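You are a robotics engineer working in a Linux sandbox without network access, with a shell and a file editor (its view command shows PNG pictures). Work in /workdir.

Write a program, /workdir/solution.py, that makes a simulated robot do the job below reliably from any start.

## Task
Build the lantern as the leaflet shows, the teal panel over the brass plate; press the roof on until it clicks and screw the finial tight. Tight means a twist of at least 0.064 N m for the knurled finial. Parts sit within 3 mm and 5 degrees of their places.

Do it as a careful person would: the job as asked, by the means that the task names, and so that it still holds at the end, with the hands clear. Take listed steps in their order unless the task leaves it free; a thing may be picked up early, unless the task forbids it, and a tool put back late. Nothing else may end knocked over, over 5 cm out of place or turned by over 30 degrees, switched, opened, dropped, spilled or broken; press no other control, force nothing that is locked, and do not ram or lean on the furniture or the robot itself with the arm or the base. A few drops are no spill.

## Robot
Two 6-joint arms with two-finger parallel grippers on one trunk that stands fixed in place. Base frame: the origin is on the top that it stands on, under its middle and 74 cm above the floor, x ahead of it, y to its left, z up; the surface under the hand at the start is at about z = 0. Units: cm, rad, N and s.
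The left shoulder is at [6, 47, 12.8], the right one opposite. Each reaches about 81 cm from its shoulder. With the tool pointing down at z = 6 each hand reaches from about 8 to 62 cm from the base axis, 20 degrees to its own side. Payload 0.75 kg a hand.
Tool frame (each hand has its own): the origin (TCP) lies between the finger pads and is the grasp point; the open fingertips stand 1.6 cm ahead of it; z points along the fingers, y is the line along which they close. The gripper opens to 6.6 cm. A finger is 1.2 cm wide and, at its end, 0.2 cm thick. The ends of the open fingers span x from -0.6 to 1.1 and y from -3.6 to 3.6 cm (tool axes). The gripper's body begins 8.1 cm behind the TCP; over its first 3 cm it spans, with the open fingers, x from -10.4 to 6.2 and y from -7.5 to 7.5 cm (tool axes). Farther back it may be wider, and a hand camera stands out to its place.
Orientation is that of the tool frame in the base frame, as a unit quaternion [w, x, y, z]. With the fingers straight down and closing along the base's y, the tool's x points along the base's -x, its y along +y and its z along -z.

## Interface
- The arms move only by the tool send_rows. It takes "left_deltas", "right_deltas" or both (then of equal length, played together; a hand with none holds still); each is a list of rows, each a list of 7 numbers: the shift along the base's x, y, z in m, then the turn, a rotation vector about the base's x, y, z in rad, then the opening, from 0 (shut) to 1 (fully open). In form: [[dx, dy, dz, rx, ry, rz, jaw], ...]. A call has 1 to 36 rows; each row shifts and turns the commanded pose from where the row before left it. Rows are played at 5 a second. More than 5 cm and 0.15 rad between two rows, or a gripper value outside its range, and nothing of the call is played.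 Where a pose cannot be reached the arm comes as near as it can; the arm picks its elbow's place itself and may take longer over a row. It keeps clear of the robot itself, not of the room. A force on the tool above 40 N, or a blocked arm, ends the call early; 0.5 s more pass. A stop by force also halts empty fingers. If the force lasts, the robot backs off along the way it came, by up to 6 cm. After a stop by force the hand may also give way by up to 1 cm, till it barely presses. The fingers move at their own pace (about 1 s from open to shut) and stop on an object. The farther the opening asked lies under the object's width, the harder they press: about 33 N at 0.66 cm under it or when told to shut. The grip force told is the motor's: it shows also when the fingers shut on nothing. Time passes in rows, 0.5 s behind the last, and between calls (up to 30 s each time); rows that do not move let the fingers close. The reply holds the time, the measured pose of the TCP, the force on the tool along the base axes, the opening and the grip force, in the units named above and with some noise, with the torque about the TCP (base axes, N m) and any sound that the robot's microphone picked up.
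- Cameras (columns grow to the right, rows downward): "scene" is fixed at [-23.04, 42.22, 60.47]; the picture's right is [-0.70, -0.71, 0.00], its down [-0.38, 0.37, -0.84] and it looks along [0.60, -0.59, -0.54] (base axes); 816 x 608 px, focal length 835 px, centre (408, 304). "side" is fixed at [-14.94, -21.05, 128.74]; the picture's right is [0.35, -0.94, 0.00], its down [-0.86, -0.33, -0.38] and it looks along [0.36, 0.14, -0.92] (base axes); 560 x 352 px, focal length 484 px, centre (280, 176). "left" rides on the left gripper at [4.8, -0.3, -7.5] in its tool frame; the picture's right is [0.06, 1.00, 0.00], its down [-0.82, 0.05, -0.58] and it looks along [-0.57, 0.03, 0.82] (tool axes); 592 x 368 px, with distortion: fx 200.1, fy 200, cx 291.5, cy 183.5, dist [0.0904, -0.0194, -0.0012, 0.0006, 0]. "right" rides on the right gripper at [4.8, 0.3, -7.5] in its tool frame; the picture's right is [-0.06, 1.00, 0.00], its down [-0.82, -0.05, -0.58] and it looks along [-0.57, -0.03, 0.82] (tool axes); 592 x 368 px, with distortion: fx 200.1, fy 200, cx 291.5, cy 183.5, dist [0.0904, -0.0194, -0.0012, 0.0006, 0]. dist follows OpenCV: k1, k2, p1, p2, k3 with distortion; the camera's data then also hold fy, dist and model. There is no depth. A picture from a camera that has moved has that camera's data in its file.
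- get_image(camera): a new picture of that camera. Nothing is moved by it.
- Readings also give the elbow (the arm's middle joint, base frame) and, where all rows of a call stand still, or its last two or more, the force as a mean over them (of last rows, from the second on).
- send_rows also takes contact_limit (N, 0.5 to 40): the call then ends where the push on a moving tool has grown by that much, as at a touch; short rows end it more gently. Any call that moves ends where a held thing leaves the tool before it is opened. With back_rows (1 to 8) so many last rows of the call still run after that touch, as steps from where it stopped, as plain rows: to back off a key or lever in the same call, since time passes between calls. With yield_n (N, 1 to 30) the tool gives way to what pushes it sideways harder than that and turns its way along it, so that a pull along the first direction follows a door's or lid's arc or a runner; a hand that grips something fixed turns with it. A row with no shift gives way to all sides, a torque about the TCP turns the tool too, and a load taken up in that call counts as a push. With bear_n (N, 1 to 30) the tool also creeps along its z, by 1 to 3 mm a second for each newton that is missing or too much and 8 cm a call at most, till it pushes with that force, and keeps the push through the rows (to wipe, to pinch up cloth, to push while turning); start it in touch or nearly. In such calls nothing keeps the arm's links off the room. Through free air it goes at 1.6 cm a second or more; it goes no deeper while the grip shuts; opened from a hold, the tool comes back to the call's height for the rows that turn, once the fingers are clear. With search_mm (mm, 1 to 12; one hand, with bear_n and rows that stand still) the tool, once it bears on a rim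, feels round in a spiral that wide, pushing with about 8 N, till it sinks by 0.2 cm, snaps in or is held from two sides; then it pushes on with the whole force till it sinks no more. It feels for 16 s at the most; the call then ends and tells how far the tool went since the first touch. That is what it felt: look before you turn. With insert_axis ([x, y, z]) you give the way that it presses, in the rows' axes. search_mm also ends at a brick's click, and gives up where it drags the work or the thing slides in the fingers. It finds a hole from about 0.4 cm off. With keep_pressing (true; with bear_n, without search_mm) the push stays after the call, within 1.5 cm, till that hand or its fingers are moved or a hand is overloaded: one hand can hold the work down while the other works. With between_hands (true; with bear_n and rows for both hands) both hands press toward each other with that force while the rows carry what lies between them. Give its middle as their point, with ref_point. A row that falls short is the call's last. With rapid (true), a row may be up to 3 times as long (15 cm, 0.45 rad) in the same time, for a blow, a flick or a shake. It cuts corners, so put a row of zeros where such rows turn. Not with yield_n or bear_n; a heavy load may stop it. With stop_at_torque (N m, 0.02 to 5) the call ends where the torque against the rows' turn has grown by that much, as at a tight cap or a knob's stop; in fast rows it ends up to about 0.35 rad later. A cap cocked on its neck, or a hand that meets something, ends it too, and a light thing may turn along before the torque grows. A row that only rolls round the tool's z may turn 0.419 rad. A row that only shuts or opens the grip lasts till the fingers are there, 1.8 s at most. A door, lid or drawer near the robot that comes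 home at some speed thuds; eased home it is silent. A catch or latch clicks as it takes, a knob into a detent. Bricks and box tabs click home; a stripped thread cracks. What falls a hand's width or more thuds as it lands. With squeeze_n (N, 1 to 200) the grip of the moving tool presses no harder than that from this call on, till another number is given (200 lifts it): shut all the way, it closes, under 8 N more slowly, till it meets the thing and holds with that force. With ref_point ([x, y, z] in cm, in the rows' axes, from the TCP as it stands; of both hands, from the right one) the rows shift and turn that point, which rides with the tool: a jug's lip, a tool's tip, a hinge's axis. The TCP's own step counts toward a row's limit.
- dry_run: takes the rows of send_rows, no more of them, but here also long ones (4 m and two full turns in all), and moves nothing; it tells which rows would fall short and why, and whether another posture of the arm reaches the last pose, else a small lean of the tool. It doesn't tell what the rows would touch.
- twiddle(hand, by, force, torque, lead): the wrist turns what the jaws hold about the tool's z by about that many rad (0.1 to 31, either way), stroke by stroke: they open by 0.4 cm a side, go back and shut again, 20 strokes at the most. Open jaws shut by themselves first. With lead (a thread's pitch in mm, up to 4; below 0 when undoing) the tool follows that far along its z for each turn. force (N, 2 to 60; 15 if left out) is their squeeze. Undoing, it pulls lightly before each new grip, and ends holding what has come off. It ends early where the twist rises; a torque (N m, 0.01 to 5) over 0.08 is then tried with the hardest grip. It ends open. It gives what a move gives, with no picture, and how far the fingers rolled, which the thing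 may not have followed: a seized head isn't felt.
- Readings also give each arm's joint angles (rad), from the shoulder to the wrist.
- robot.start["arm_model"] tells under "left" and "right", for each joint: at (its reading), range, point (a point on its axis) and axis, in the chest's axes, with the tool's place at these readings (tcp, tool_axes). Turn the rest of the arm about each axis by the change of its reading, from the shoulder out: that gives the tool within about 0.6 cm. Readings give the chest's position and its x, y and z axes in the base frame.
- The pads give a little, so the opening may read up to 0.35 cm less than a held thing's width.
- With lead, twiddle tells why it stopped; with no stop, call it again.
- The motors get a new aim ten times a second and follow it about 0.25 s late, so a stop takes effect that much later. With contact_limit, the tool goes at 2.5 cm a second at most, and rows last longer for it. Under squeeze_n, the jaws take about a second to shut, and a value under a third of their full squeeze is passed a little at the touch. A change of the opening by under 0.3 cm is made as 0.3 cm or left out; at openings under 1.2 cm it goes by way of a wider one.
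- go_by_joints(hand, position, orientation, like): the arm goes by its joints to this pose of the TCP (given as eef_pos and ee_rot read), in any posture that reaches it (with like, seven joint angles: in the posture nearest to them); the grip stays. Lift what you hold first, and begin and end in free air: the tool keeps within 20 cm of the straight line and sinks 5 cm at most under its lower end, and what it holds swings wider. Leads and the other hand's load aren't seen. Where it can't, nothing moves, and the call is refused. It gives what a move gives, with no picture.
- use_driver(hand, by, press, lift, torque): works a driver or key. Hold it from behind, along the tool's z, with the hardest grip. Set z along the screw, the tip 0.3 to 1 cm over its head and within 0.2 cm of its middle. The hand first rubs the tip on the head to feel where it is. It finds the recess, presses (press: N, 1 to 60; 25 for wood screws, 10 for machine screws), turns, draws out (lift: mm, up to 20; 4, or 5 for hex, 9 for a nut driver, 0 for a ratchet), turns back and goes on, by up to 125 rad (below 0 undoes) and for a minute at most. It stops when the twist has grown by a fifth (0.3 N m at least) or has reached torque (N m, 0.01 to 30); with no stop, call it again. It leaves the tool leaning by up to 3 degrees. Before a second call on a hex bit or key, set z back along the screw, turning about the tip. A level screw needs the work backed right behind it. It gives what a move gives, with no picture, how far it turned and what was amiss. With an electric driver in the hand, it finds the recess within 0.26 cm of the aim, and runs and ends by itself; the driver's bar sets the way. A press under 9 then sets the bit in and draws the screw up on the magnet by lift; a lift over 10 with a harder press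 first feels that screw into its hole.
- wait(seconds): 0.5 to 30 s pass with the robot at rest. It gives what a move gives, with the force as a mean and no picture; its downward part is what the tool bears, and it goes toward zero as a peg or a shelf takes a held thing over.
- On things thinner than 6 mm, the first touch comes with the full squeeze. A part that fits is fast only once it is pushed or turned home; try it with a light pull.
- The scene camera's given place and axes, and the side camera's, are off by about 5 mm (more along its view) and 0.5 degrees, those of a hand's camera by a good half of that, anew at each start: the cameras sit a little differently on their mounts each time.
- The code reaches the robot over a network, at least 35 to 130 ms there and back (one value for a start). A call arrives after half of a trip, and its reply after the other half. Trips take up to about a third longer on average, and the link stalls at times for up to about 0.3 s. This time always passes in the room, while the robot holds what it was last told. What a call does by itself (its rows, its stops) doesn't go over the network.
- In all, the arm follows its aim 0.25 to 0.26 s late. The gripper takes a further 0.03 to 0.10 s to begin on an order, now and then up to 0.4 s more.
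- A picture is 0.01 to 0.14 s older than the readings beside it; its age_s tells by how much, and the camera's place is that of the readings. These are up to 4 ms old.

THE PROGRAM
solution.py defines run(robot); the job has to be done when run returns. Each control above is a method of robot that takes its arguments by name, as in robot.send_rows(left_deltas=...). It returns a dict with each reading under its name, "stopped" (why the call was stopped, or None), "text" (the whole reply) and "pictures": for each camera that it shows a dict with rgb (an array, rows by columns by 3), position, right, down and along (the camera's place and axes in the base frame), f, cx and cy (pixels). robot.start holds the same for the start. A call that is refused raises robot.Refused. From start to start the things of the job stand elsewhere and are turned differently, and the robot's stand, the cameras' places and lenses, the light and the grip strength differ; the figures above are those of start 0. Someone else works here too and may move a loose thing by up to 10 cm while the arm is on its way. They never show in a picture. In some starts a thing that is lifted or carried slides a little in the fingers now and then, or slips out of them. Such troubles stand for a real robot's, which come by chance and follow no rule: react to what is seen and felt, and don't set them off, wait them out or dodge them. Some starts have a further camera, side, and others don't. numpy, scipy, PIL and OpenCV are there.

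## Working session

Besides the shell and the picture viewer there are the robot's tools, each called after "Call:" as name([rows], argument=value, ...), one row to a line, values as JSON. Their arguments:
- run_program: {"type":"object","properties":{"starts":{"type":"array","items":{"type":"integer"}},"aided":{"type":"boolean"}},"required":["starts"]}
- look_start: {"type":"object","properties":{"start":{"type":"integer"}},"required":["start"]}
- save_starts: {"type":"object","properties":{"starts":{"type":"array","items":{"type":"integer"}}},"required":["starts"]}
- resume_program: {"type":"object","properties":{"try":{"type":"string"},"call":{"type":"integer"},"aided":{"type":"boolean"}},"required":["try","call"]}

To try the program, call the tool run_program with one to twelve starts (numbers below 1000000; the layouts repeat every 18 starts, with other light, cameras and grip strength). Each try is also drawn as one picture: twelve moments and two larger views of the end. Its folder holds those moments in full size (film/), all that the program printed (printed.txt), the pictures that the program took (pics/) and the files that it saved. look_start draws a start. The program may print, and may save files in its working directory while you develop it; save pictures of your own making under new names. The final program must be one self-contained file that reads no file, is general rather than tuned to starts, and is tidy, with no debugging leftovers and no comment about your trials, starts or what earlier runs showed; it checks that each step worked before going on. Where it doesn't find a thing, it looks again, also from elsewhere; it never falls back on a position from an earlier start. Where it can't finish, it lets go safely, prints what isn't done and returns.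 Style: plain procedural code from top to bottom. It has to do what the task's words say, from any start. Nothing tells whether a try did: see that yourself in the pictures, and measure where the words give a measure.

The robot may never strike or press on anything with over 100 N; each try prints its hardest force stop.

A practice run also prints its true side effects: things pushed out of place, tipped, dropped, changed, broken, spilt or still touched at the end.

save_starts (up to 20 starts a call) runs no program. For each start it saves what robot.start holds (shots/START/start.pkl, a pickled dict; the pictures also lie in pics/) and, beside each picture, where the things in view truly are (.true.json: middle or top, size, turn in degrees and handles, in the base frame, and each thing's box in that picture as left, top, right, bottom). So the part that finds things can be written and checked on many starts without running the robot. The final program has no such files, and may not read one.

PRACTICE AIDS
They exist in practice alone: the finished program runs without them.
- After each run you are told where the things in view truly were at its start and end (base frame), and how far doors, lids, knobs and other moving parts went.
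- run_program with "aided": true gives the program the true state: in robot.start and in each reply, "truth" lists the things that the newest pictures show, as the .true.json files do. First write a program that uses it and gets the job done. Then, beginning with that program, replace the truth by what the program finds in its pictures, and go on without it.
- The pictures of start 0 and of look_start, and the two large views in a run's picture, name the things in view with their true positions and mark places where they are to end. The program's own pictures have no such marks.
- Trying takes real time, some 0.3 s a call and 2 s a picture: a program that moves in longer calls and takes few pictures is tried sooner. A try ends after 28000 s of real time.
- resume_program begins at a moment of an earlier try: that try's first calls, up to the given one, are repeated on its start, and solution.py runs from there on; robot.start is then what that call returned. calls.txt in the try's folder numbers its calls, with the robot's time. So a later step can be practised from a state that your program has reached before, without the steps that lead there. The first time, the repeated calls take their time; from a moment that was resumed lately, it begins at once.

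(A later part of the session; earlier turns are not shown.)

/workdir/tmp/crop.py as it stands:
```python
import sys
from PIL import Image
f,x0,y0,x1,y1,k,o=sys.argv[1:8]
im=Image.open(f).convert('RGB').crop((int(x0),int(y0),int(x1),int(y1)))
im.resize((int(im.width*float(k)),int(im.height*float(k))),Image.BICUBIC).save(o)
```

Call:
run_program(starts=[2], aided=true)

```text
start 2: the program ran to its end; ended at 35 s after 30 calls; force stops 0; side effects: none; picture: runs/003_start2/film.png
truly, at the start (base frame, cm): lantern frame middle [28.4, -5.2, 4.8], turned -155.0 degrees; teal lantern panel middle [38.3, 19.7, 4.5], turned -90.0 degrees; pink lantern panel middle [28.0, 19.7, 4.5], turned -90.0 degrees; brown lantern panel middle [43.0, 19.8, 4.5], turned -90.0 degrees; gold lantern panel middle [33.0, 19.7, 4.5], turned -90.0 degrees; battery candle middle [28.2, -29.1, 3.9], turned -85.0 degrees; lantern roof middle [38.8, -35.1, 3.2], turned -85.0 degrees; knurled finial middle [28.6, -38.1, 2.1], turned -85.0 degrees; panel tray middle [35.6, 19.7, 0.9], turned -90.0 degrees; fretwork lantern leaflet middle [59.6, -10.2, 13.3], turned -90.0 degrees; lantern tray middle [34.3, -34.6, 0.6], turned -85.0 degrees; pink t-shirt middle [31.5, 45.7, 2.2], its own corners (two of the hem, then the upper outer ends) [[33.8, 40.6, 0.3], [30.9, 46.1, 0.2], [37.7, 48.9, 0.1], [20.0, 41.3, 0.2]], the middle of its top edge [28.0, 50.2, 0.2], 22% lying open
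truly, at the end (base frame, cm): lantern frame middle [28.4, -5.2, 4.8], turned -155.0 degrees; teal lantern panel middle [38.3, 19.7, 4.5], turned -90.0 degrees; pink lantern panel middle [28.0, 19.7, 4.5], turned -90.0 degrees; brown lantern panel middle [43.0, 19.8, 4.5], turned -90.0 degrees; gold lantern panel middle [33.0, 19.7, 4.5], turned -90.0 degrees; battery candle middle [28.2, -29.1, 3.9], turned -85.0 degrees; lantern roof middle [38.8, -35.1, 3.2], turned -85.0 degrees; knurled finial middle [28.6, -38.1, 2.1], turned -85.0 degrees; panel tray middle [35.6, 19.7, 0.9], turned -90.0 degrees; pink t-shirt middle [31.5, 45.7, 2.2], its own corners (two of the hem, then the upper outer ends) [[33.8, 40.6, 0.3], [30.9, 46.1, 0.2], [37.7, 48.9, 0.1], [20.0, 41.3, 0.2]], the middle of its top edge [28.0, 50.2, 0.2], 22% lying open; lantern tray middle [34.3, -34.6, 0.6], turned -85.0 degrees; fretwork lantern leaflet middle [59.6, -10.2, 13.3], turned -90.0 degrees
9], 'yaw': -90.0, 'tilt': 2, 'foot_top_z': [0.6, 8.5]}, {'name': 'battery candle', 'centre': [28.2, -29.1, 3.9], 'size': [3.8, 3.8, 6.7], 'yaw': -85.0, 'tilt': 0, 'foot_top_z': [0.6, 7.3]}, {'name': 'lantern roof', 'centre': [38.8, -35.1, 3.2], 'size': [9.0, 9.0, 5.2], 'yaw': -85.0, 'tilt': 0, 'foot_top_z': [0.6, 5.8]}, {'name': 'knurled finial', 'centre': [28.6, -38.1, 2.1], 'size': [2.2, 2.2, 3.1], 'yaw': -85.0, 'tilt': 0, 'foot_top_z': [0.6, 3.7]}, {'name': 'lantern tray', 'centre': [34.3, -34.6, 0.6], 'size': [25.0, 25.0, 1.1], 'yaw': -85.0, 'tilt': 0, 'foot_top_z': [0.0, 1.1]}, {'name': 'pink t-shirt', 'centre': [31.5, 45.7, 2.2], 'corners': [[19.9, 40.1, 0.5], [33.3, 34.6, 1.5], [41.0, 46.0, 1.7], [28.4, 56.3, 1.0]], 'top_z': 6.5, 'own_corners': [[33.8, 40.6, 0.3], [30.9, 46.1, 0.2], [37.7, 48.9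, 0.1], [20.0, 41.3, 0.2]], 'lies_open': 0.22, 'neck': [28.0, 50.2, 0.2]}, {'name': 'panel tray', 'centre': [35.6, 19.7, 0.9], 'size': [25.0, 25.0, 1.8], 'yaw': -90.0, 'tilt': 0, 'foot_top_z': [0.0, 1.8]}]
left None 
right None 
right t 6.8 goal [ 33. -17.  22.] err [-0.11 -0.22  0.66] [0.64 0.25 0.5 ] None [] [-0.7, 0.8, 4.0]
right None 
right t 8.4 goal [ 38. -17.  24.] err [-0.09  0.07  0.58] [ 0.28 -0.06  0.88] None [] [0.0, 0.7, 3.7]
right None 
right t 10.3 goal [38. -2. 24.] err [ 0.1  -0.47  0.08] [-0.77 -0.38  0.84] None [] [-2.9, -11.1, -0.5]
right None 
right t 13.2 goal [30. -5. 20.] err [-0.12 -0.13  0.31] [ 0.   -0.69  0.23] None [] [-7.8, -13.6, -5.8]
right None 
right t 14.7 goal [28. -5. 13.] err [ 0.11 -0.19 -0.92] [-1.26  0.34  0.11] None [] [6.8, 13.2, 1.5]
right None 
right t 16.4 goal [28. -5. 13.] err [-0.06 -0.08 -1.13] [-1.47  0.76  0.26] None [] [4.6, 14.4, -0.4]
right None 
right t 19.4 goal [ 36. -35.  10.] err [0.02 0.04 0.22] [0.57 0.   0.11] None [] [6.8, 2.7, -0.3]
right None 
right t 20.8 goal [ 28. -36.  10.] err [ 0.17 -0.12  0.31] [ 0.46  0.46 -0.11] None [] [8.1, 3.5, -1.0]
right None 
right t 23.0 goal [ 25. -35.  28.] err [ 0.07 -0.15 -0.08] [ 0.11  0.92 -0.23] None [] [2.1, 0.1, -5.3]
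left t 25.0 goal [28. 20. 14.] err [0.01 0.18 0.92] [-0.57 -0.46  0.11] None [] [0.5, -1.2, 5.6]
left None 
left t 28.2 goal [28. 20. 14.] err [-0.2   0.21  0.44] [ 0.89 -0.73 -0.49] None [] [-4.7, 5.1, -1.5]
left None 
left t 31.4 goal [28. 20. 14.] err [-0.02  0.05  0.35] [-0.46 -0.34  0.34] None [] [0.9, -1.9, 1.4]
left t 34.5 goal [28. 20. 14.] err [-0.19  0.3   0.28] [-0.16  1.3   0.65] None [] [-6.9, 9.0, -4.2]
left None 
scene None
```

```bash
cd /workdir; ls runs/003_start2 runs/003_start2/pics; cut -c1-400 runs/003_start2/printed.txt | head -50; head -8 runs/003_start2/calls.txt | cut -c1-300; cat runs/003_start2/pics/*right.json | head -c 900
```

```text
runs/003_start2:
calls.txt
film
film.png
pics
printed.txt
solution.py

runs/003_start2/pics:
000_left.json
000_left.png
000_right.json
000_right.png
000_scene.json
000_scene.png
000_side.json
000_side.png
003_scene.json
003_scene.png
004_left.json
004_left.png
005_right.json
005_right.png
007_right.json
007_right.png
009_right.json
009_right.png
012_right.json
012_right.png
014_right.json
014_right.png
016_right.json
016_right.png
019_right.json
019_right.png
021_right.json
021_right.png
023_right.json
023_right.png
027_left.json
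027_left.png
030_left.json
030_left.png
034_left.json
034_left.png
035_scene.json
035_scene.png
['Refused', 'start']
left t 1.9 goal [28. 32. 28.] err [ 0.42 -0.44  0.08] [0.   0.11 0.11] None [] [8.3, -6.5, 5.5]
t: 1.9
left_eef_pos: [28.42, 31.56, 28.08]
left_ee_rot: [-0.001, -0.001, 1.0, 0.0]
left_contact_force: [8.3, -6.5, 5.5]
left_moment: [-0.13, -0.28, 0.01]
left_width: 6.61
left_grasp_force: 0.0
left_joint angles: [0.602, -0.274, 0.0, 1.684, 0.002, 1.733, 0.604]
left_elbow: [4.1, 48.3, 43.32]
right_eef_pos: [32.38, -14.32, 23.13]
right_ee_rot: [-0.004, 0.0, 1.0, -0.005]
right_contact_force: [-3.9, -3.5, -2.7]
right_moment: [0.17, -0.08, 0.0]
right_width: 6.61
right_grasp_force: 0.0
right_joint angles: [0.892, 0.22, 0.0, 1.272, 0.0, 1.663, 0.89]
right_elbow: [13.8, -37.41, 40.81]
left joints allow a turn about the tool's z of: [3.665, -2.443]
chest position: [-0.01, -0.01, 12.82]
chest axes: [[1.0, 0.0, 0.0], [0.0, 1.0, 0.0], [0.0, 0.0, 1.0]]
right t 4.1 goal [ 25. -35.  28.] err [0.35 0.28 0.27] [0.11 0.23 0.11] None [] [5.7, 5.3, 5.2]
scene None ['stopped', 'text', 'taken', 'truth', 'pictures']
taken
[{'name': 'lantern frame', 'centre': [28.4, -5.2, 4.8], 'size': [8.8, 8.9, 9.6], 'yaw': -155.0, 'tilt': 0, 'foot_top_z': [0.0, 9.6]}, {'name': 'teal lantern panel', 'centre': [38.3, 19.7, 4.5], 'size': [5.9, 0.3, 7.9], 'yaw': -90.0, 'tilt': 2, 'foot_top_z': [0.6, 8.5]}, {'name': 'pink lantern panel', 'centre': [28.0, 19.7, 4.5], 'size': [5.9, 0.3, 7.9], 'yaw': -90.0, 'tilt': 2, 'foot_top_z': [0.6,
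left None 
right None 
right t 6.8 goal [ 33. -17.  22.] err [-0.11 -0.22  0.66] [0.64 0.25 0.5 ] None [] [-0.7, 0.8, 4.0]
right None 
right t 8.4 goal [ 38. -17.  24.] err [-0.09  0.07  0.58] [ 0.28 -0.06  0.88] None [] [0.0, 0.7, 3.7]
right None 
right t 10.3 goal [38. -2. 24.] err [ 0.1  -0.47  0.08] [-0.77 -0.38  0.84] None [] [-2.9, -11.1, -0.5]
right None 
right t 13.2 goal [30. -5. 20.] err [-0.12 -0.13  0.31] [ 0.   -0.69  0.23] None [] [-7.8, -13.6, -5.8]
right None 
right t 14.7 goal [28. -5. 13.] err [ 0.11 -0.19 -0.92] [-1.26  0.34  0.11] None [] [6.8, 13.2, 1.5]
right None 
right t 16.4 goal [28. -5. 13.] err [-0.06 -0.08 -1.13] [-1.47  0.76  0.26] None [] [4.6, 14.4, -0.4]
right None 
right t 19.4 goal [ 36. -35.  10.] err [0.02 0.04 0.22] [0.57 0.   0.11] None [] [6.8, 2.7, -0.3]
right None 
right t 20.8 goal [ 28. -36.  10.] err [ 0.17 -0.12  0.31] [ 0.46  0.46 -0.11] None [] [8.1, 3.5, -1.0]
right None 
right t 23.0 goal [ 25. -35.  28.] err [ 0.07 -0.15 -0.08] [ 0.11  0.92 -0.23] None [] [2.1, 0.1, -5.3]
left t 25.0 goal [28. 20. 14.] err [0.01 0.18 0.92] [-0.57 -0.46  0.11] None [] [0.5, -1.2, 5.6]
left None 
left t 28.2 goal [28. 20. 14.] err [-0.2   0.21  0.44] [ 0.89 -0.73 -0.49] None [] [-4.7, 5.1, -1.5]
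left None 
left t 31.4 goal [28. 20. 14.] err [-0.02  0.05  0.35] [-0.46 -0.34  0.34] None [] [0.9, -1.9, 1.4]
1 1.9 s send_rows
2 4.1 s send_rows
3 4.2 s get_image
4 4.4 s get_image
5 4.6 s get_image
6 6.8 s send_rows
7 7.0 s get_image
8 8.4 s send_rows
{"position": [27.82, -13.93, 30.77], "right": [0.0587, 0.9983, -0.011], "down": [0.8203, -0.0419, 0.5703], "along": [0.5688, -0.0424, -0.8214], "f": 200.1, "cx": 291.5, "cy": 183.5, "fy": 200.0, "dist": [0.0904, -0.0194, -0.0012, 0.0006, 0], "model": "radial", "age_s": 0.049}{"position": [20.7, -34.5, 35.88], "right": [0.0573, 0.9984, 0.0008], "down": [0.8186, -0.0474, 0.5723], "along": [0.5714, -0.0321, -0.82], "f": 200.1, "cx": 291.5, "cy": 183.5, "fy": 200.0, "dist": [0.0904, -0.0194, -0.0012, 0.0006, 0], "model": "radial", "age_s": 0.037}{"position": [24.14, -16.95, 22.37], "right": [0.0177, 0.9981, 0.0594], "down": [-0.0916, -0.0576, 0.9941], "along": [0.9957, -0.0231, 0.0904], "f": 200.1, "cx": 291.5, "cy": 183.5, "fy": 200.0, "dist": [0.0904, -0.0194, -0.0012, 0.0006, 0], "model": "radial", "age_s": 0.041}{"position": [30.16, -16.69, 20.54], "right": [-0.0125, 0.9981, 0.0618], "do
```

```bash
cd /workdir; cat > tmp/mont.py <<'E'
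import sys
from PIL import Image, ImageDraw
# usage: mont.py out cols scale files... (file may have :x0,y0,x1,y1 crop and :r for rot180)
o,cols,k=sys.argv[1],int(sys.argv[2]),float(sys.argv[3])
ims=[]
for f in sys.argv[4:]:
    p=f.split(':')
    im=Image.open(p[0]).convert('RGB')
    for q in p[1:]:
        if q=='r': im=im.rotate(180)
        elif q=='g': im=im.point(lambda v:int(255*(v/255)**0.6))
        else: im=im.crop(tuple(map(int,q.split(','))))
    im=im.resize((int(im.width*k),int(im.height*k)),Image.BICUBIC)
    ImageDraw.Draw(im).text((3,3),p[0].split('/')[-1],fill=(255,0,0))
    ims.append(im)
w=max(i.width for i in ims);h=max(i.height for i in ims)
M=Image.new('RGB',(w*cols,h*((len(ims)+cols-1)//cols)))
for i,im in enumerate(ims): M.paste(im,((i%cols)*w,(i//cols)*h))
M.save(o)
E
P=runs/003_start2/pics; python3 tmp/crop.py $P/003_scene.png 30 0 430 370 3.5 tmp/a.png; python3 tmp/mont.py tmp/b.png 3 1 $P/007_right.png:r $P/009_right.png:r $P/012_right.png:r $P/014_right.png $P/016_right.png $P/019_right.png $P/021_right.png $P/023_right.png $P/027_left.png $P/030_left.png $P/034_left.png
```

```text
(no output)
```

View /workdir/tmp/a.png

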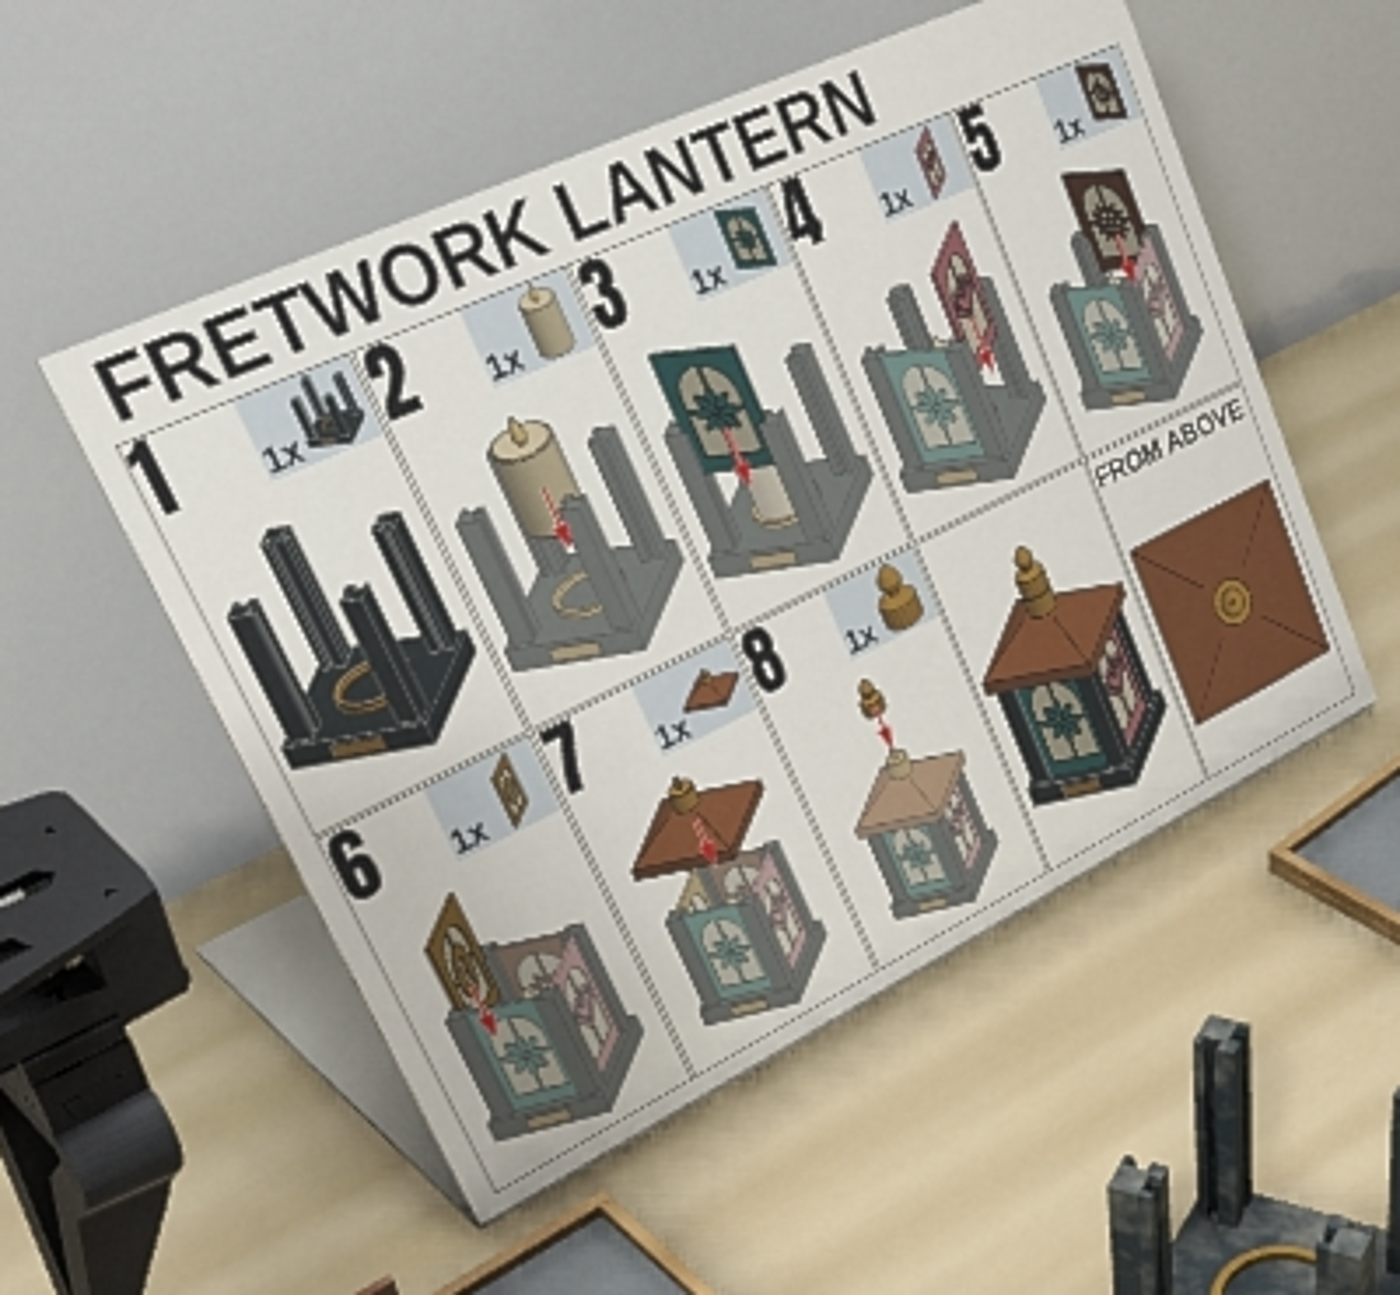

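View /workdir/tmp/b.png

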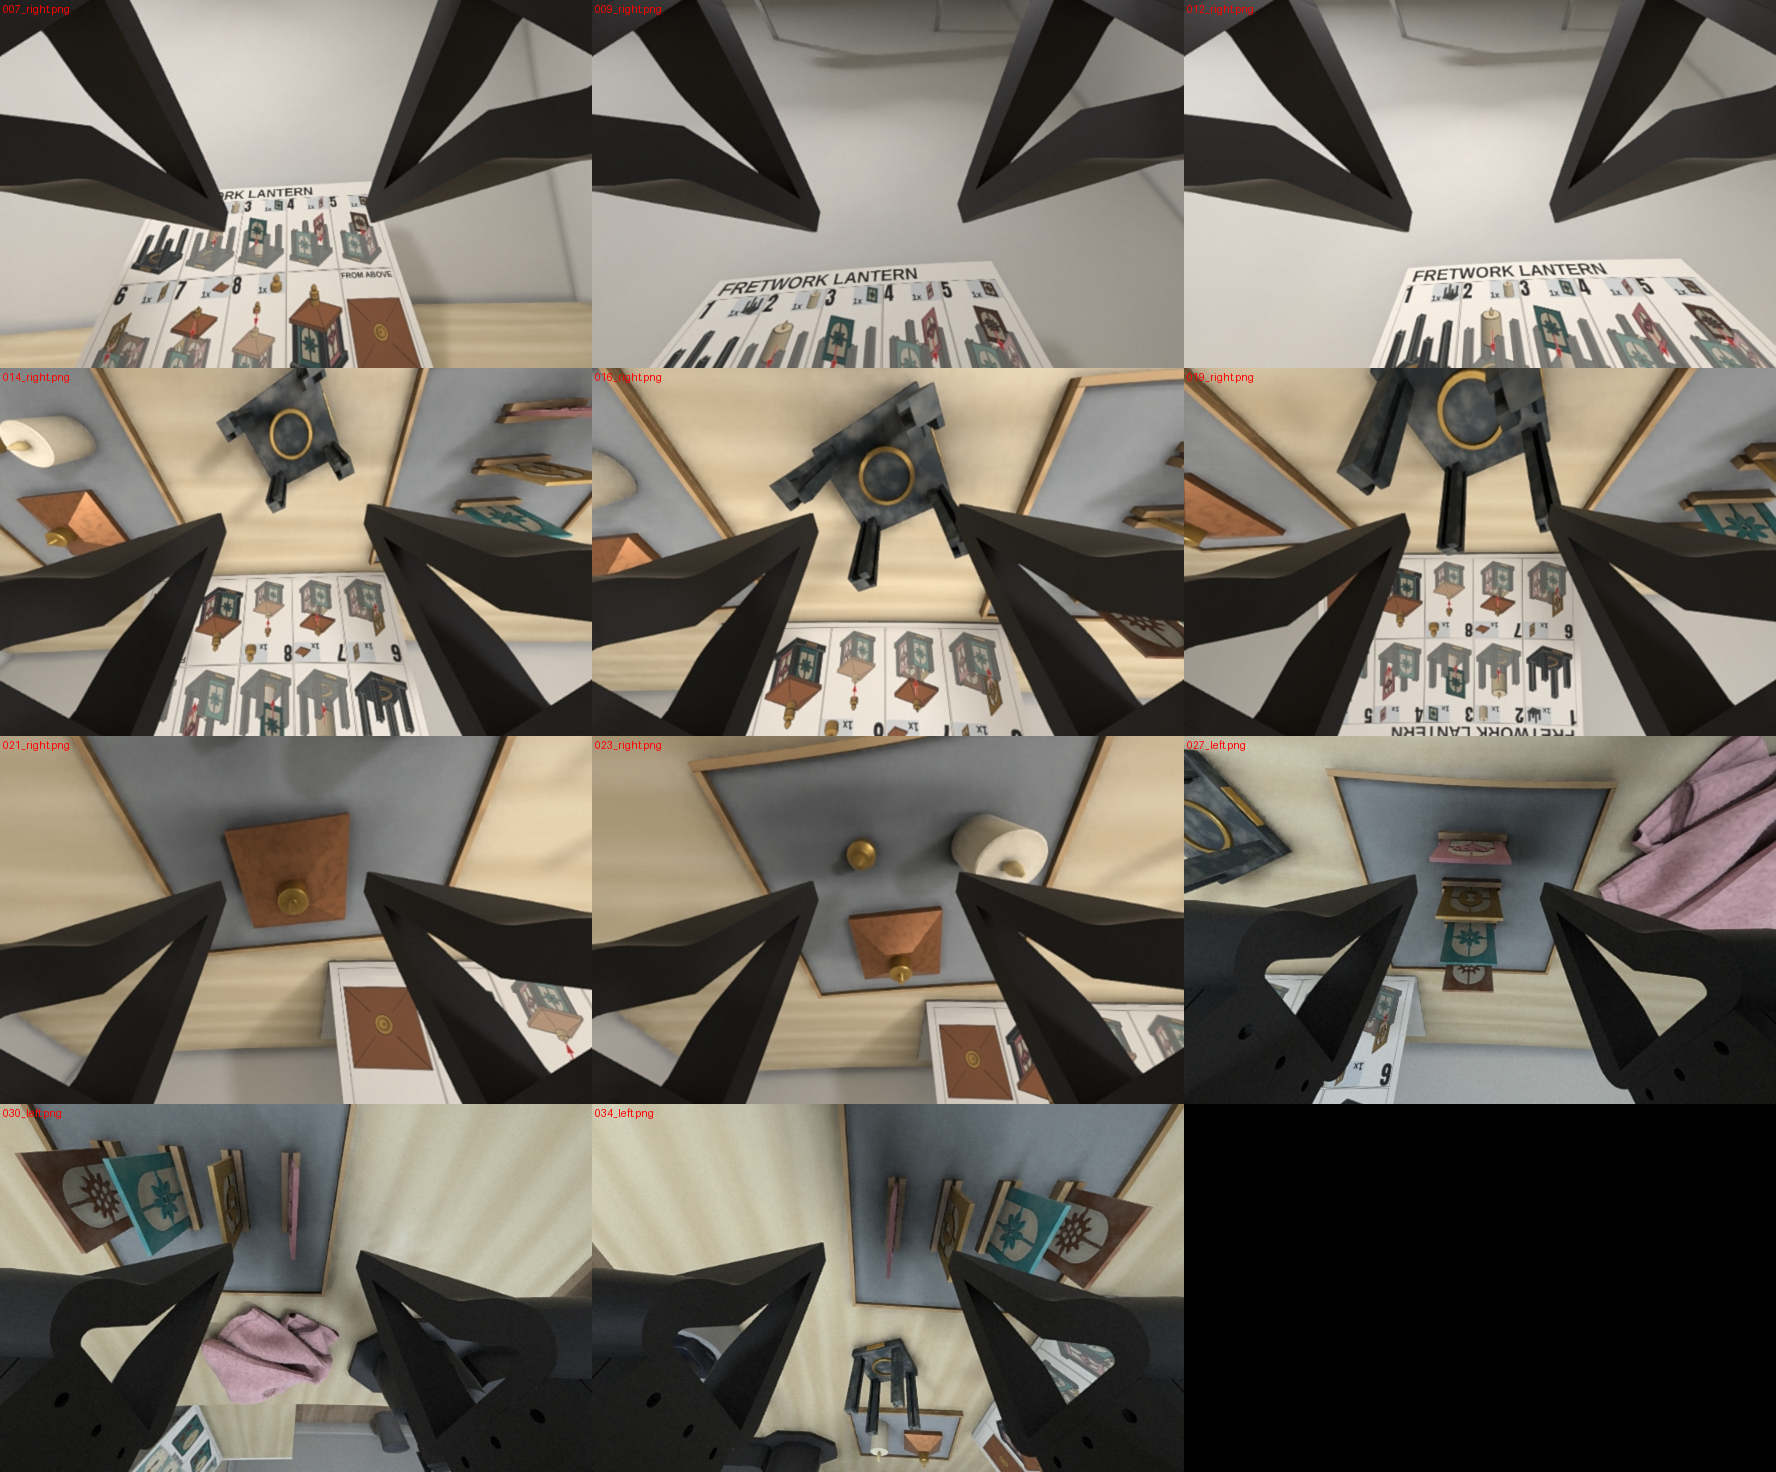

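```bash
cd /workdir; df -h . | tail -1; mkdir -p dev; cat > dev/base.py <<'E'
import numpy as np, pickle, time
from scipy.spatial.transform import Rotation as Rot

def pose(r,h):
    q=r[h+'_ee_rot']
    return np.array(r[h+'_eef_pos'],float), Rot.from_quat([q[1],q[2],q[3],q[0]]).as_matrix()
def down(yaw,pitch=0,roll=0):
    return Rot.from_euler('ZYX',[yaw,pitch,roll],degrees=True).as_matrix()@np.diag([-1.,1,-1])
class X:
    def __init__(s,robot):
        s.robot=robot; s.r=robot.start; s.cmd={h:pose(robot.start,h) for h in('left','right')}
        s.jaw={h:min(1,robot.start[h+'_width']/6.6) for h in('left','right')}
        s.log=[dict(kind='start',r={k:v for k,v in robot.start.items() if k!='pictures'})]
    def rows(s,h,rows,**kw):
        r=s.robot.send_rows(**{h+'_deltas':[list(map(float,x)) for x in rows]},**kw)
        p,R=s.cmd[h]
        for x in rows:
            p=p+np.array(x[:3])*100; R=Rot.from_rotvec(x[3:6]).as_matrix()@R
        s.cmd[h]=(p,R); s.r=r
        s.log.append(dict(kind='move',h=h,cmd=(p,R),rows=rows,kw=kw,r={k:v for k,v in r.items() if k!='pictures'}))
        return r
    def go(s,h,p,R,jaw=None,step=3,say=True,still=0,**kw):
        if jaw is not None: s.jaw[h]=jaw
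        p=np.array(p,float)
        p0,R0=s.cmd[h]
        d=p-p0; w=Rot.from_matrix(R@R0.T).as_rotvec()
        n=int(max(1,np.ceil(np.linalg.norm(d)/step),np.ceil(np.linalg.norm(w)/0.14)))
        r=s.rows(h,[[*(d/n/100),*(w/n),s.jaw[h]]]*n+[[0]*6+[s.jaw[h]]]*still,**kw)
        pp,RR=pose(r,h)
        if say: print(h,'t',r['t'],'goal',np.round(p,2),'err',np.round(pp-p,2),np.round(np.degrees(Rot.from_matrix(RR@R.T).as_rotvec()),2),r['stopped'],r[h+'_contact_force'],r[h+'_width'],r[h+'_grasp_force'])
        return r
    def pic(s,c):
        r=s.robot.get_image(camera=c)
        s.log.append(dict(kind='pic',c=c,pic=r['pictures'][c],r={k:v for k,v in s.r.items() if k!='pictures'},truth=r.get('truth'),cmd=dict(s.cmd)))
        return r
    def save(s):
        pickle.dump(s.log,open('log.pkl','wb'))
def truth(r,name):
    return [t for t in r['truth'] if name in t['name']][0]
E
cat > dev/e2.py <<'E'
def run(robot):
    x=X(robot)
    f=truth(robot.start,'frame'); c=np.array(f['centre']); yaw=f['yaw']
    x.go('left',[28,30,26],down(0))
    for a in [0,45,90,-45,-90,-135]:
        y=yaw-45+a
        u=np.array([np.cos(np.radians(y)),np.sin(np.radians(y)),0])
        x.go('right',[*(c[:2]+u[:2]*2.5),13],down(y),still=2); x.pic('right')
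        x.go('right',[*(c[:2]+u[:2]*5.5),13],down(y,-15),still=2); x.pic('right')
        if a in (0,90,-90):
            x.go('right',[*(c[:2]+u[:2]*5.5),13],down(y,0),still=0)
            x.go('right',[*(c[:2]+u[:2]*9),13],down(y,0),still=0)
            x.go('right',[*(c[:2]+u[:2]*9),7.5],down(y,0),still=2); x.pic('right')
            x.go('right',[*(c[:2]+u[:2]*9),13],down(y,0),still=0)
    x.go('right',[*c[:2],20],down(0),still=2); x.pic('right')
    for j in [0.75,0.5,0.25,0.05,0]:
        x.go('right',[*c[:2],20],down(0),jaw=j,still=3); x.pic('right')
    x.pic('scene')
    x.save()
E
cat dev/base.py dev/e2.py > solution.py
```

```text
/dev/vda        252G  1.5G   80G   2% /
```

Call:
run_program(starts=[9], aided=true)

```text
start 9: the program ran to its end; ended at 51 s after 53 calls; force stops 0; side effects: none; picture: runs/004_start9/film.png
truly, at the start (base frame, cm): lantern frame middle [26.4, -7.3, 4.8], turned 46.0 degrees; teal lantern panel middle [36.9, 23.3, 4.5], turned -96.0 degrees; pink lantern panel middle [26.6, 24.3, 4.5], turned -96.0 degrees; brown lantern panel middle [41.6, 22.8, 4.5], turned -96.0 degrees; gold lantern panel middle [31.6, 23.8, 4.5], turned -96.0 degrees; battery candle middle [27.5, -28.6, 3.9], turned -88.0 degrees; lantern roof middle [37.7, -35.2, 3.2], turned -88.0 degrees; knurled finial middle [27.3, -37.6, 2.1], turned -88.0 degrees; panel tray middle [34.2, 23.5, 0.9], turned -96.0 degrees; lantern tray middle [33.2, -34.4, 0.6], turned -88.0 degrees; fretwork lantern leaflet middle [60.0, -9.7, 13.3], turned -89.0 degrees
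truly, at the end (base frame, cm): lantern frame middle [26.4, -7.3, 4.8], turned 46.0 degrees; teal lantern panel middle [36.9, 23.3, 4.5], turned -96.0 degrees; pink lantern panel middle [26.6, 24.3, 4.5], turned -96.0 degrees; brown lantern panel middle [41.6, 22.8, 4.5], turned -96.0 degrees; gold lantern panel middle [31.6, 23.8, 4.5], turned -96.0 degrees; battery candle middle [27.5, -28.6, 3.9], turned -88.0 degrees; lantern roof middle [37.7, -35.2, 3.2], turned -88.0 degrees; knurled finial middle [27.3, -37.6, 2.1], turned -88.0 degrees; panel tray middle [34.2, 23.5, 0.9], turned -96.0 degrees; lantern tray middle [33.2, -34.4, 0.6], turned -88.0 degrees; pink t-shirt middle [31.5, 50.7, 2.2], its own corners (two of the hem, then the upper outer ends) [[33.8, 45.6, 0.3], [30.9, 51.1, 0.2], [37.7, 53.9, 0.1], [20.0, 46.3, 0.2]], the middle of its top edge [28.0, 55.2, 0.2], 22% lying open; fretwork lantern leaflet middle [60.0, -9.7, 13.3], turned -89.0 degrees
right t 15.4 goal [26.36 -4.8  13.  ] err [-0.05 -0.33  0.12] [-0.09  1.21 -0.19] None [-4.9, -10.4, -1.9] 6.61 0.0
right t 16.8 goal [26.3 -1.8 13. ] err [-0.14 -0.12 -1.46] [-2.01  1.92  0.4 ] None [6.1, 13.3, 0.7] 6.61 0.1
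right t 17.8 goal [26.3 -1.8 13. ] err [-0.15 -0.39  0.07] [ 0.39  1.22 -0.03] None [-5.7, -13.5, -4.4] 6.61 0.1
right t 18.8 goal [26.24  1.7  13.  ] err [-0.17 -0.29 -0.06] [ 0.07  1.05 -0.03] None [-7.4, -18.0, -5.5] 6.61 0.1
right t 20.1 goal [26.24  1.7   7.5 ] err [-0.03 -0.02  0.5 ] [ 0.4   1.06 -0.35] None [0.9, 3.7, 5.2] 6.61 0.0
right t 21.1 goal [26.24  1.7  13.  ] err [-0.18 -0.26 -1.46] [-1.23  1.69 -0.11] None [-3.8, -7.8, -6.0] 6.61 0.1
right t 25.5 goal [28.2  -9.04 13.  ] err [ 0.02  0.03 -1.16] [-2.23  0.28  0.31] None [7.3, 13.3, 2.1] 6.61 0.1
right t 26.9 goal [ 30.36 -11.12  13.  ] err [ 0.08 -0.14 -0.43] [-1.05  0.07  0.51] None [-1.3, -4.0, -2.9] 6.61 0.2
right t 29.1 goal [26.44 -9.8  13.  ] err [-0.01 -0.01 -0.93] [-2.92  0.3   0.13] None [5.1, 13.1, 1.0] 6.61 0.1
right t 30.5 goal [ 26.5 -12.8  13. ] err [ 0.07 -0.22  0.26] [-1.34 -0.43  0.2 ] None [-5.1, -11.9, -2.6] 6.61 0.1
right t 31.6 goal [ 26.5 -12.8  13. ] err [ 0.05  0.08 -0.72] [-3.   -0.11 -0.19] None [7.0, 12.1, 0.0] 6.61 0.0
right t 32.5 goal [ 26.56 -16.3   13.  ] err [ 0.06  0.17 -0.6 ] [-2.6   0.3  -0.11] None [6.1, 11.0, 0.4] 6.61 0.0
right t 33.9 goal [ 26.56 -16.3    7.5 ] err [-0.1  -0.    0.68] [-0.97 -0.66 -0.11] None [0.6, 0.5, 5.2] 6.61 0.0
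right t 34.9 goal [ 26.56 -16.3   13.  ] err [-0.16 -0.09 -1.22] [-2.84  0.54 -0.11] None [-0.1, -0.4, -6.7] 6.61 0.2
right t 36.2 goal [24.66 -9.1  13.  ] err [ 0.89 -3.55  0.21] [-1.57  0.46 20.01] None [-4.7, -11.8, -3.6] 6.61 0.1
right t 37.6 goal [ 22.58 -11.26  13.  ] err [ 0.78 -3.38  0.24] [ 2.2   3.86 19.35] None [-6.8, -10.4, -3.5] 6.61 0.1
right t 42.0 goal [26.4 -7.3 20. ] err [ 0.82 -3.28 -1.3 ] [-1.5   1.15 19.81] None [-1.0, -0.5, -5.7] 6.61 0.1
right t 43.8 goal [26.4 -7.3 20. ] err [ 0.85 -3.22 -1.23] [-1.27  1.04 19.81] None [3.1, 7.0, -1.0] 5.01 0.1
right t 45.8 goal [26.4 -7.3 20. ] err [ 0.85 -3.21 -1.16] [-1.15  0.92 19.81] None [2.8, 3.5, -2.0] 3.3 0.0
right t 47.4 goal [26.4 -7.3 20. ] err [ 0.86 -3.21 -1.11] [-1.15  0.81 19.81] None [2.4, 4.6, -1.8] 1.71 0.0
right t 49.0 goal [26.4 -7.3 20. ] err [ 0.88 -3.21 -1.1 ] [-1.04  0.81 19.81] None [3.5, 6.8, -0.1] 0.39 0.1
right t 50.4 goal [26.4 -7.3 20. ] err [ 0.88 -3.21 -1.07] [-1.04  0.69 19.81] None [4.2, 4.9, -0.6] 0.0 25.7
```

```bash
cd /workdir; P=runs/004_start9/pics; ls runs/004_start9 $P | grep -v json | tr '\n' ' '; F=($(ls $P/*right.png | tail -n +2)); python3 tmp/mont.py tmp/b.png 3 1 "${F[0]}:g" "${F[1]}:g" "${F[2]}:g" "${F[3]}:g" "${F[4]}:g" "${F[7]}:g" "${F[15]}:g" "${F[18]}:g" "${F[20]}:g"; python3 tmp/mont.py tmp/a.png 2 3 "${F[0]}:g:150,0,450,240" "${F[1]}:g:150,0,450,240" "${F[2]}:g:150,0,450,240" "${F[4]}:g:150,0,450,240"
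```

```text
runs/004_start9: calls.txt film film.png log.pkl pics printed.txt solution.py  runs/004_start9/pics: 000_left.png 000_right.png 000_scene.png 000_side.png 003_right.png 006_right.png 010_right.png 014_right.png 016_right.png 018_right.png 021_right.png 025_right.png 029_right.png 031_right.png 033_right.png 035_right.png 040_right.png 044_right.png 046_right.png 049_right.png 051_right.png 053_right.png 056_right.png 058_right.png 060_right.png 061_scene.png 
```

View /workdir/tmp/b.png

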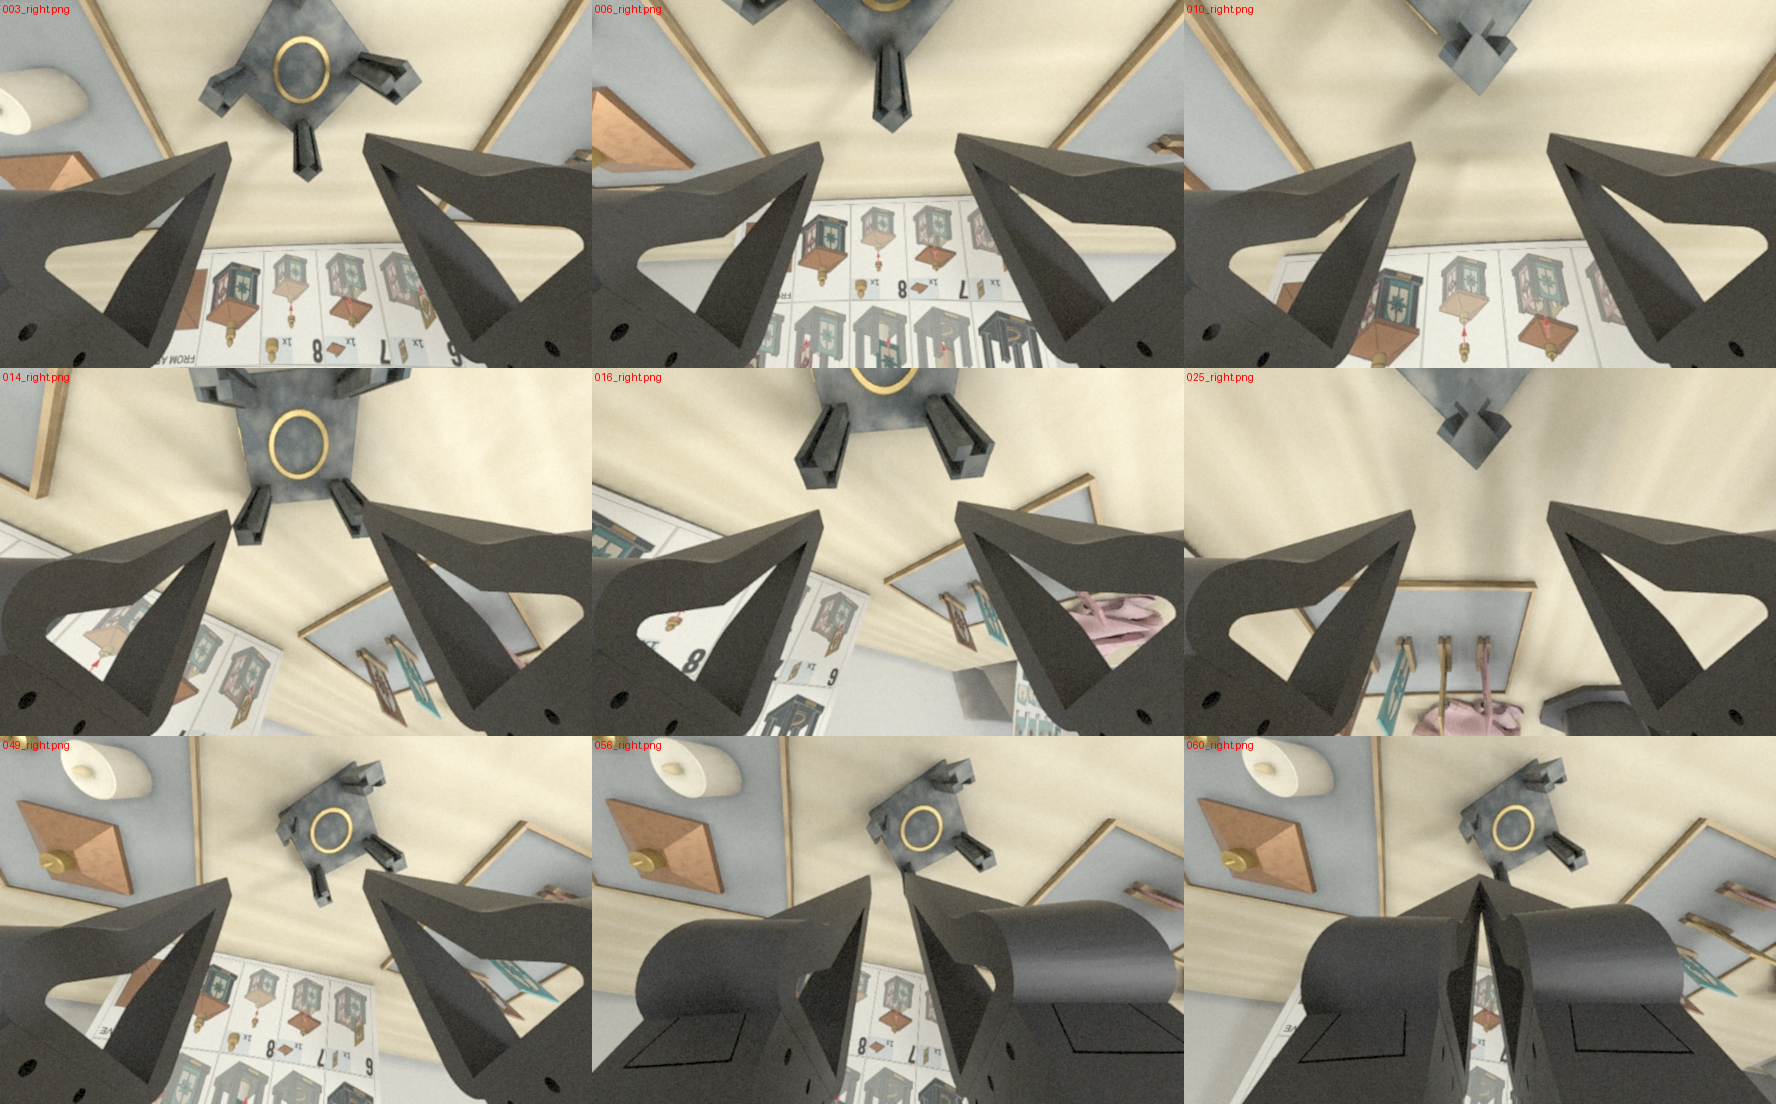

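View /workdir/tmp/a.png

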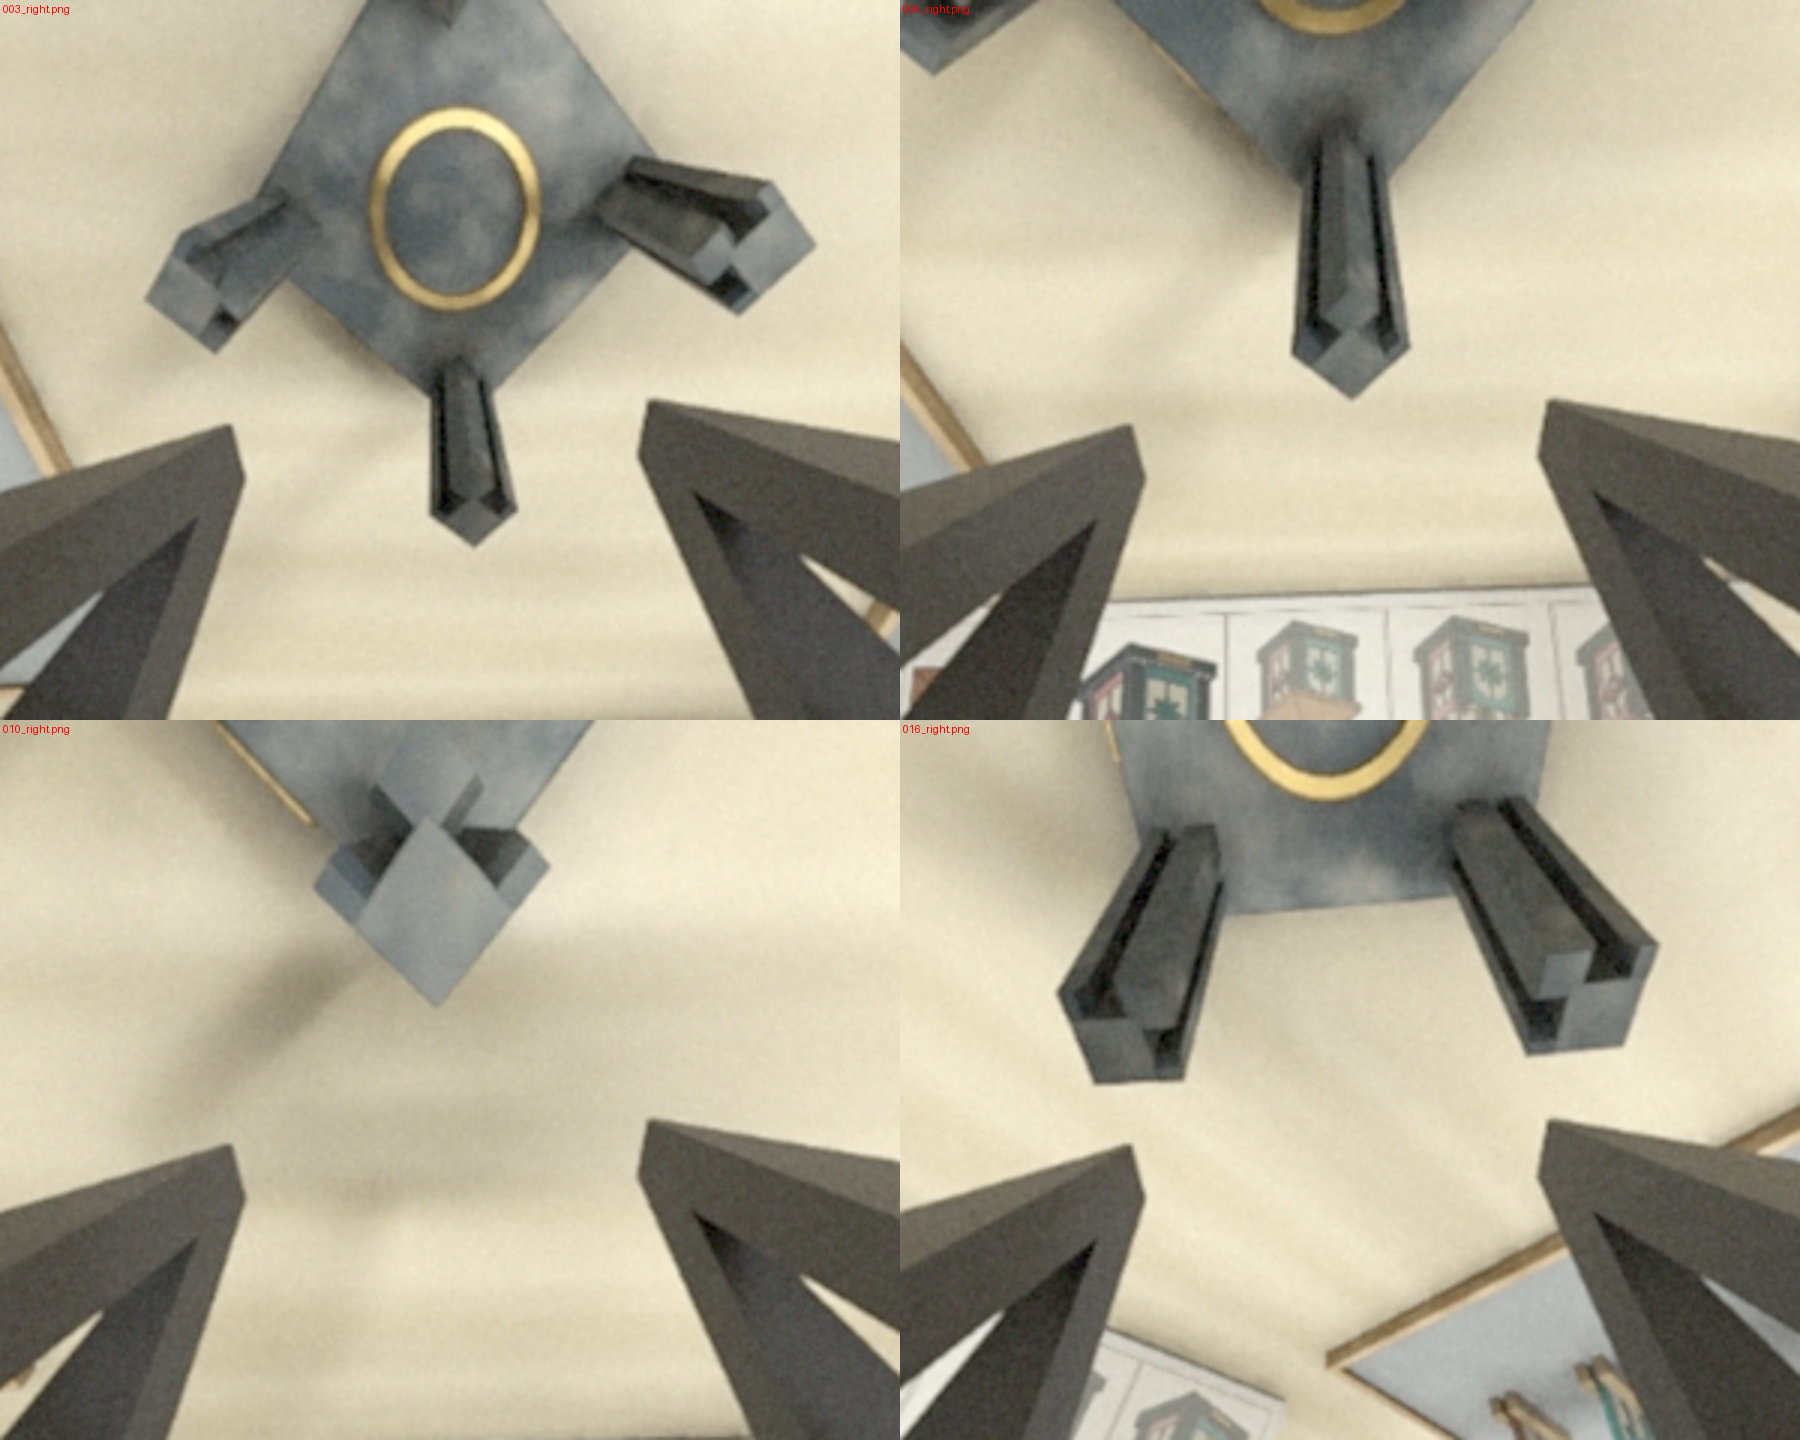

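```bash
cd /workdir; cat > dev/e3.py <<'E'
def run(robot):
    x=X(robot)
    f=truth(robot.start,'frame'); c=np.array(f['centre']); yaw=f['yaw']
    x.go('left',[28,30,26],down(0))
    y=(yaw+45)%90-45
    Rz=lambda a:Rot.from_euler('z',a,degrees=True).as_matrix()
    p=c+Rz(y)@np.array([-3.35,-3.35,0])
    x.go('right',[*p[:2],14],down(y),jaw=0.6,still=2); x.pic('right')
    x.go('right',[*p[:2],7],down(y),still=2,step=1); x.pic('right')
    x.go('right',[*p[:2],7],down(y),jaw=0,still=4); x.pic('right'); x.pic('scene')
    x.go('right',[*p[:2],10],down(y),still=4,step=0.5); x.pic('right'); print(truth(x.pic('scene'),'frame'))
    print(robot.wait(seconds=1)['text'])
    y2=y-40
    p=np.array([16,0,0])+Rz(y2)@np.array([-3.35,-3.35,0])
    x.go('right',[*p[:2],10],down(y2),still=4,step=1); x.pic('right'); print(truth(x.pic('scene'),'frame'))
    x.go('right',[*p[:2],6.5],down(y2),still=4,step=0.5); x.pic('right'); print(truth(x.pic('scene'),'frame'))
    x.go('right',[*p[:2],6.5],down(y2),still=4,jaw=0.6)
    x.go('right',[*p[:2],16],down(y2),still=2); x.pic('right'); print(truth(x.pic('scene'),'frame'))
    x.go('right',[25,-25,22],down(0),jaw=1)
    # left arm around the frame
    for a,dx,dy,z in [(0,0,0,14),(0,0,3.4,17),(0,0,-3.4,17),(45,0,0,15),(90,3.4,0,17),(90,-3.4,0,17),(90,-3.4,0,12),(0,0,0,20),(-45,0,0,14),(-90,3.4,0,17),(-90,-3.4,0,17),(-90,0,0,13)]:
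        r=x.go('left',[16+dx,dy,z],down(a),still=2); x.pic('left')
        print([l for l in r['text'].split('\n') if 'allow' in l or 'short' in l or 'clear' in l])
    x.go('left',[28,30,26],down(0))
    x.save()
E
cat dev/base.py dev/e3.py > solution.py
```

```text
(no output)
```

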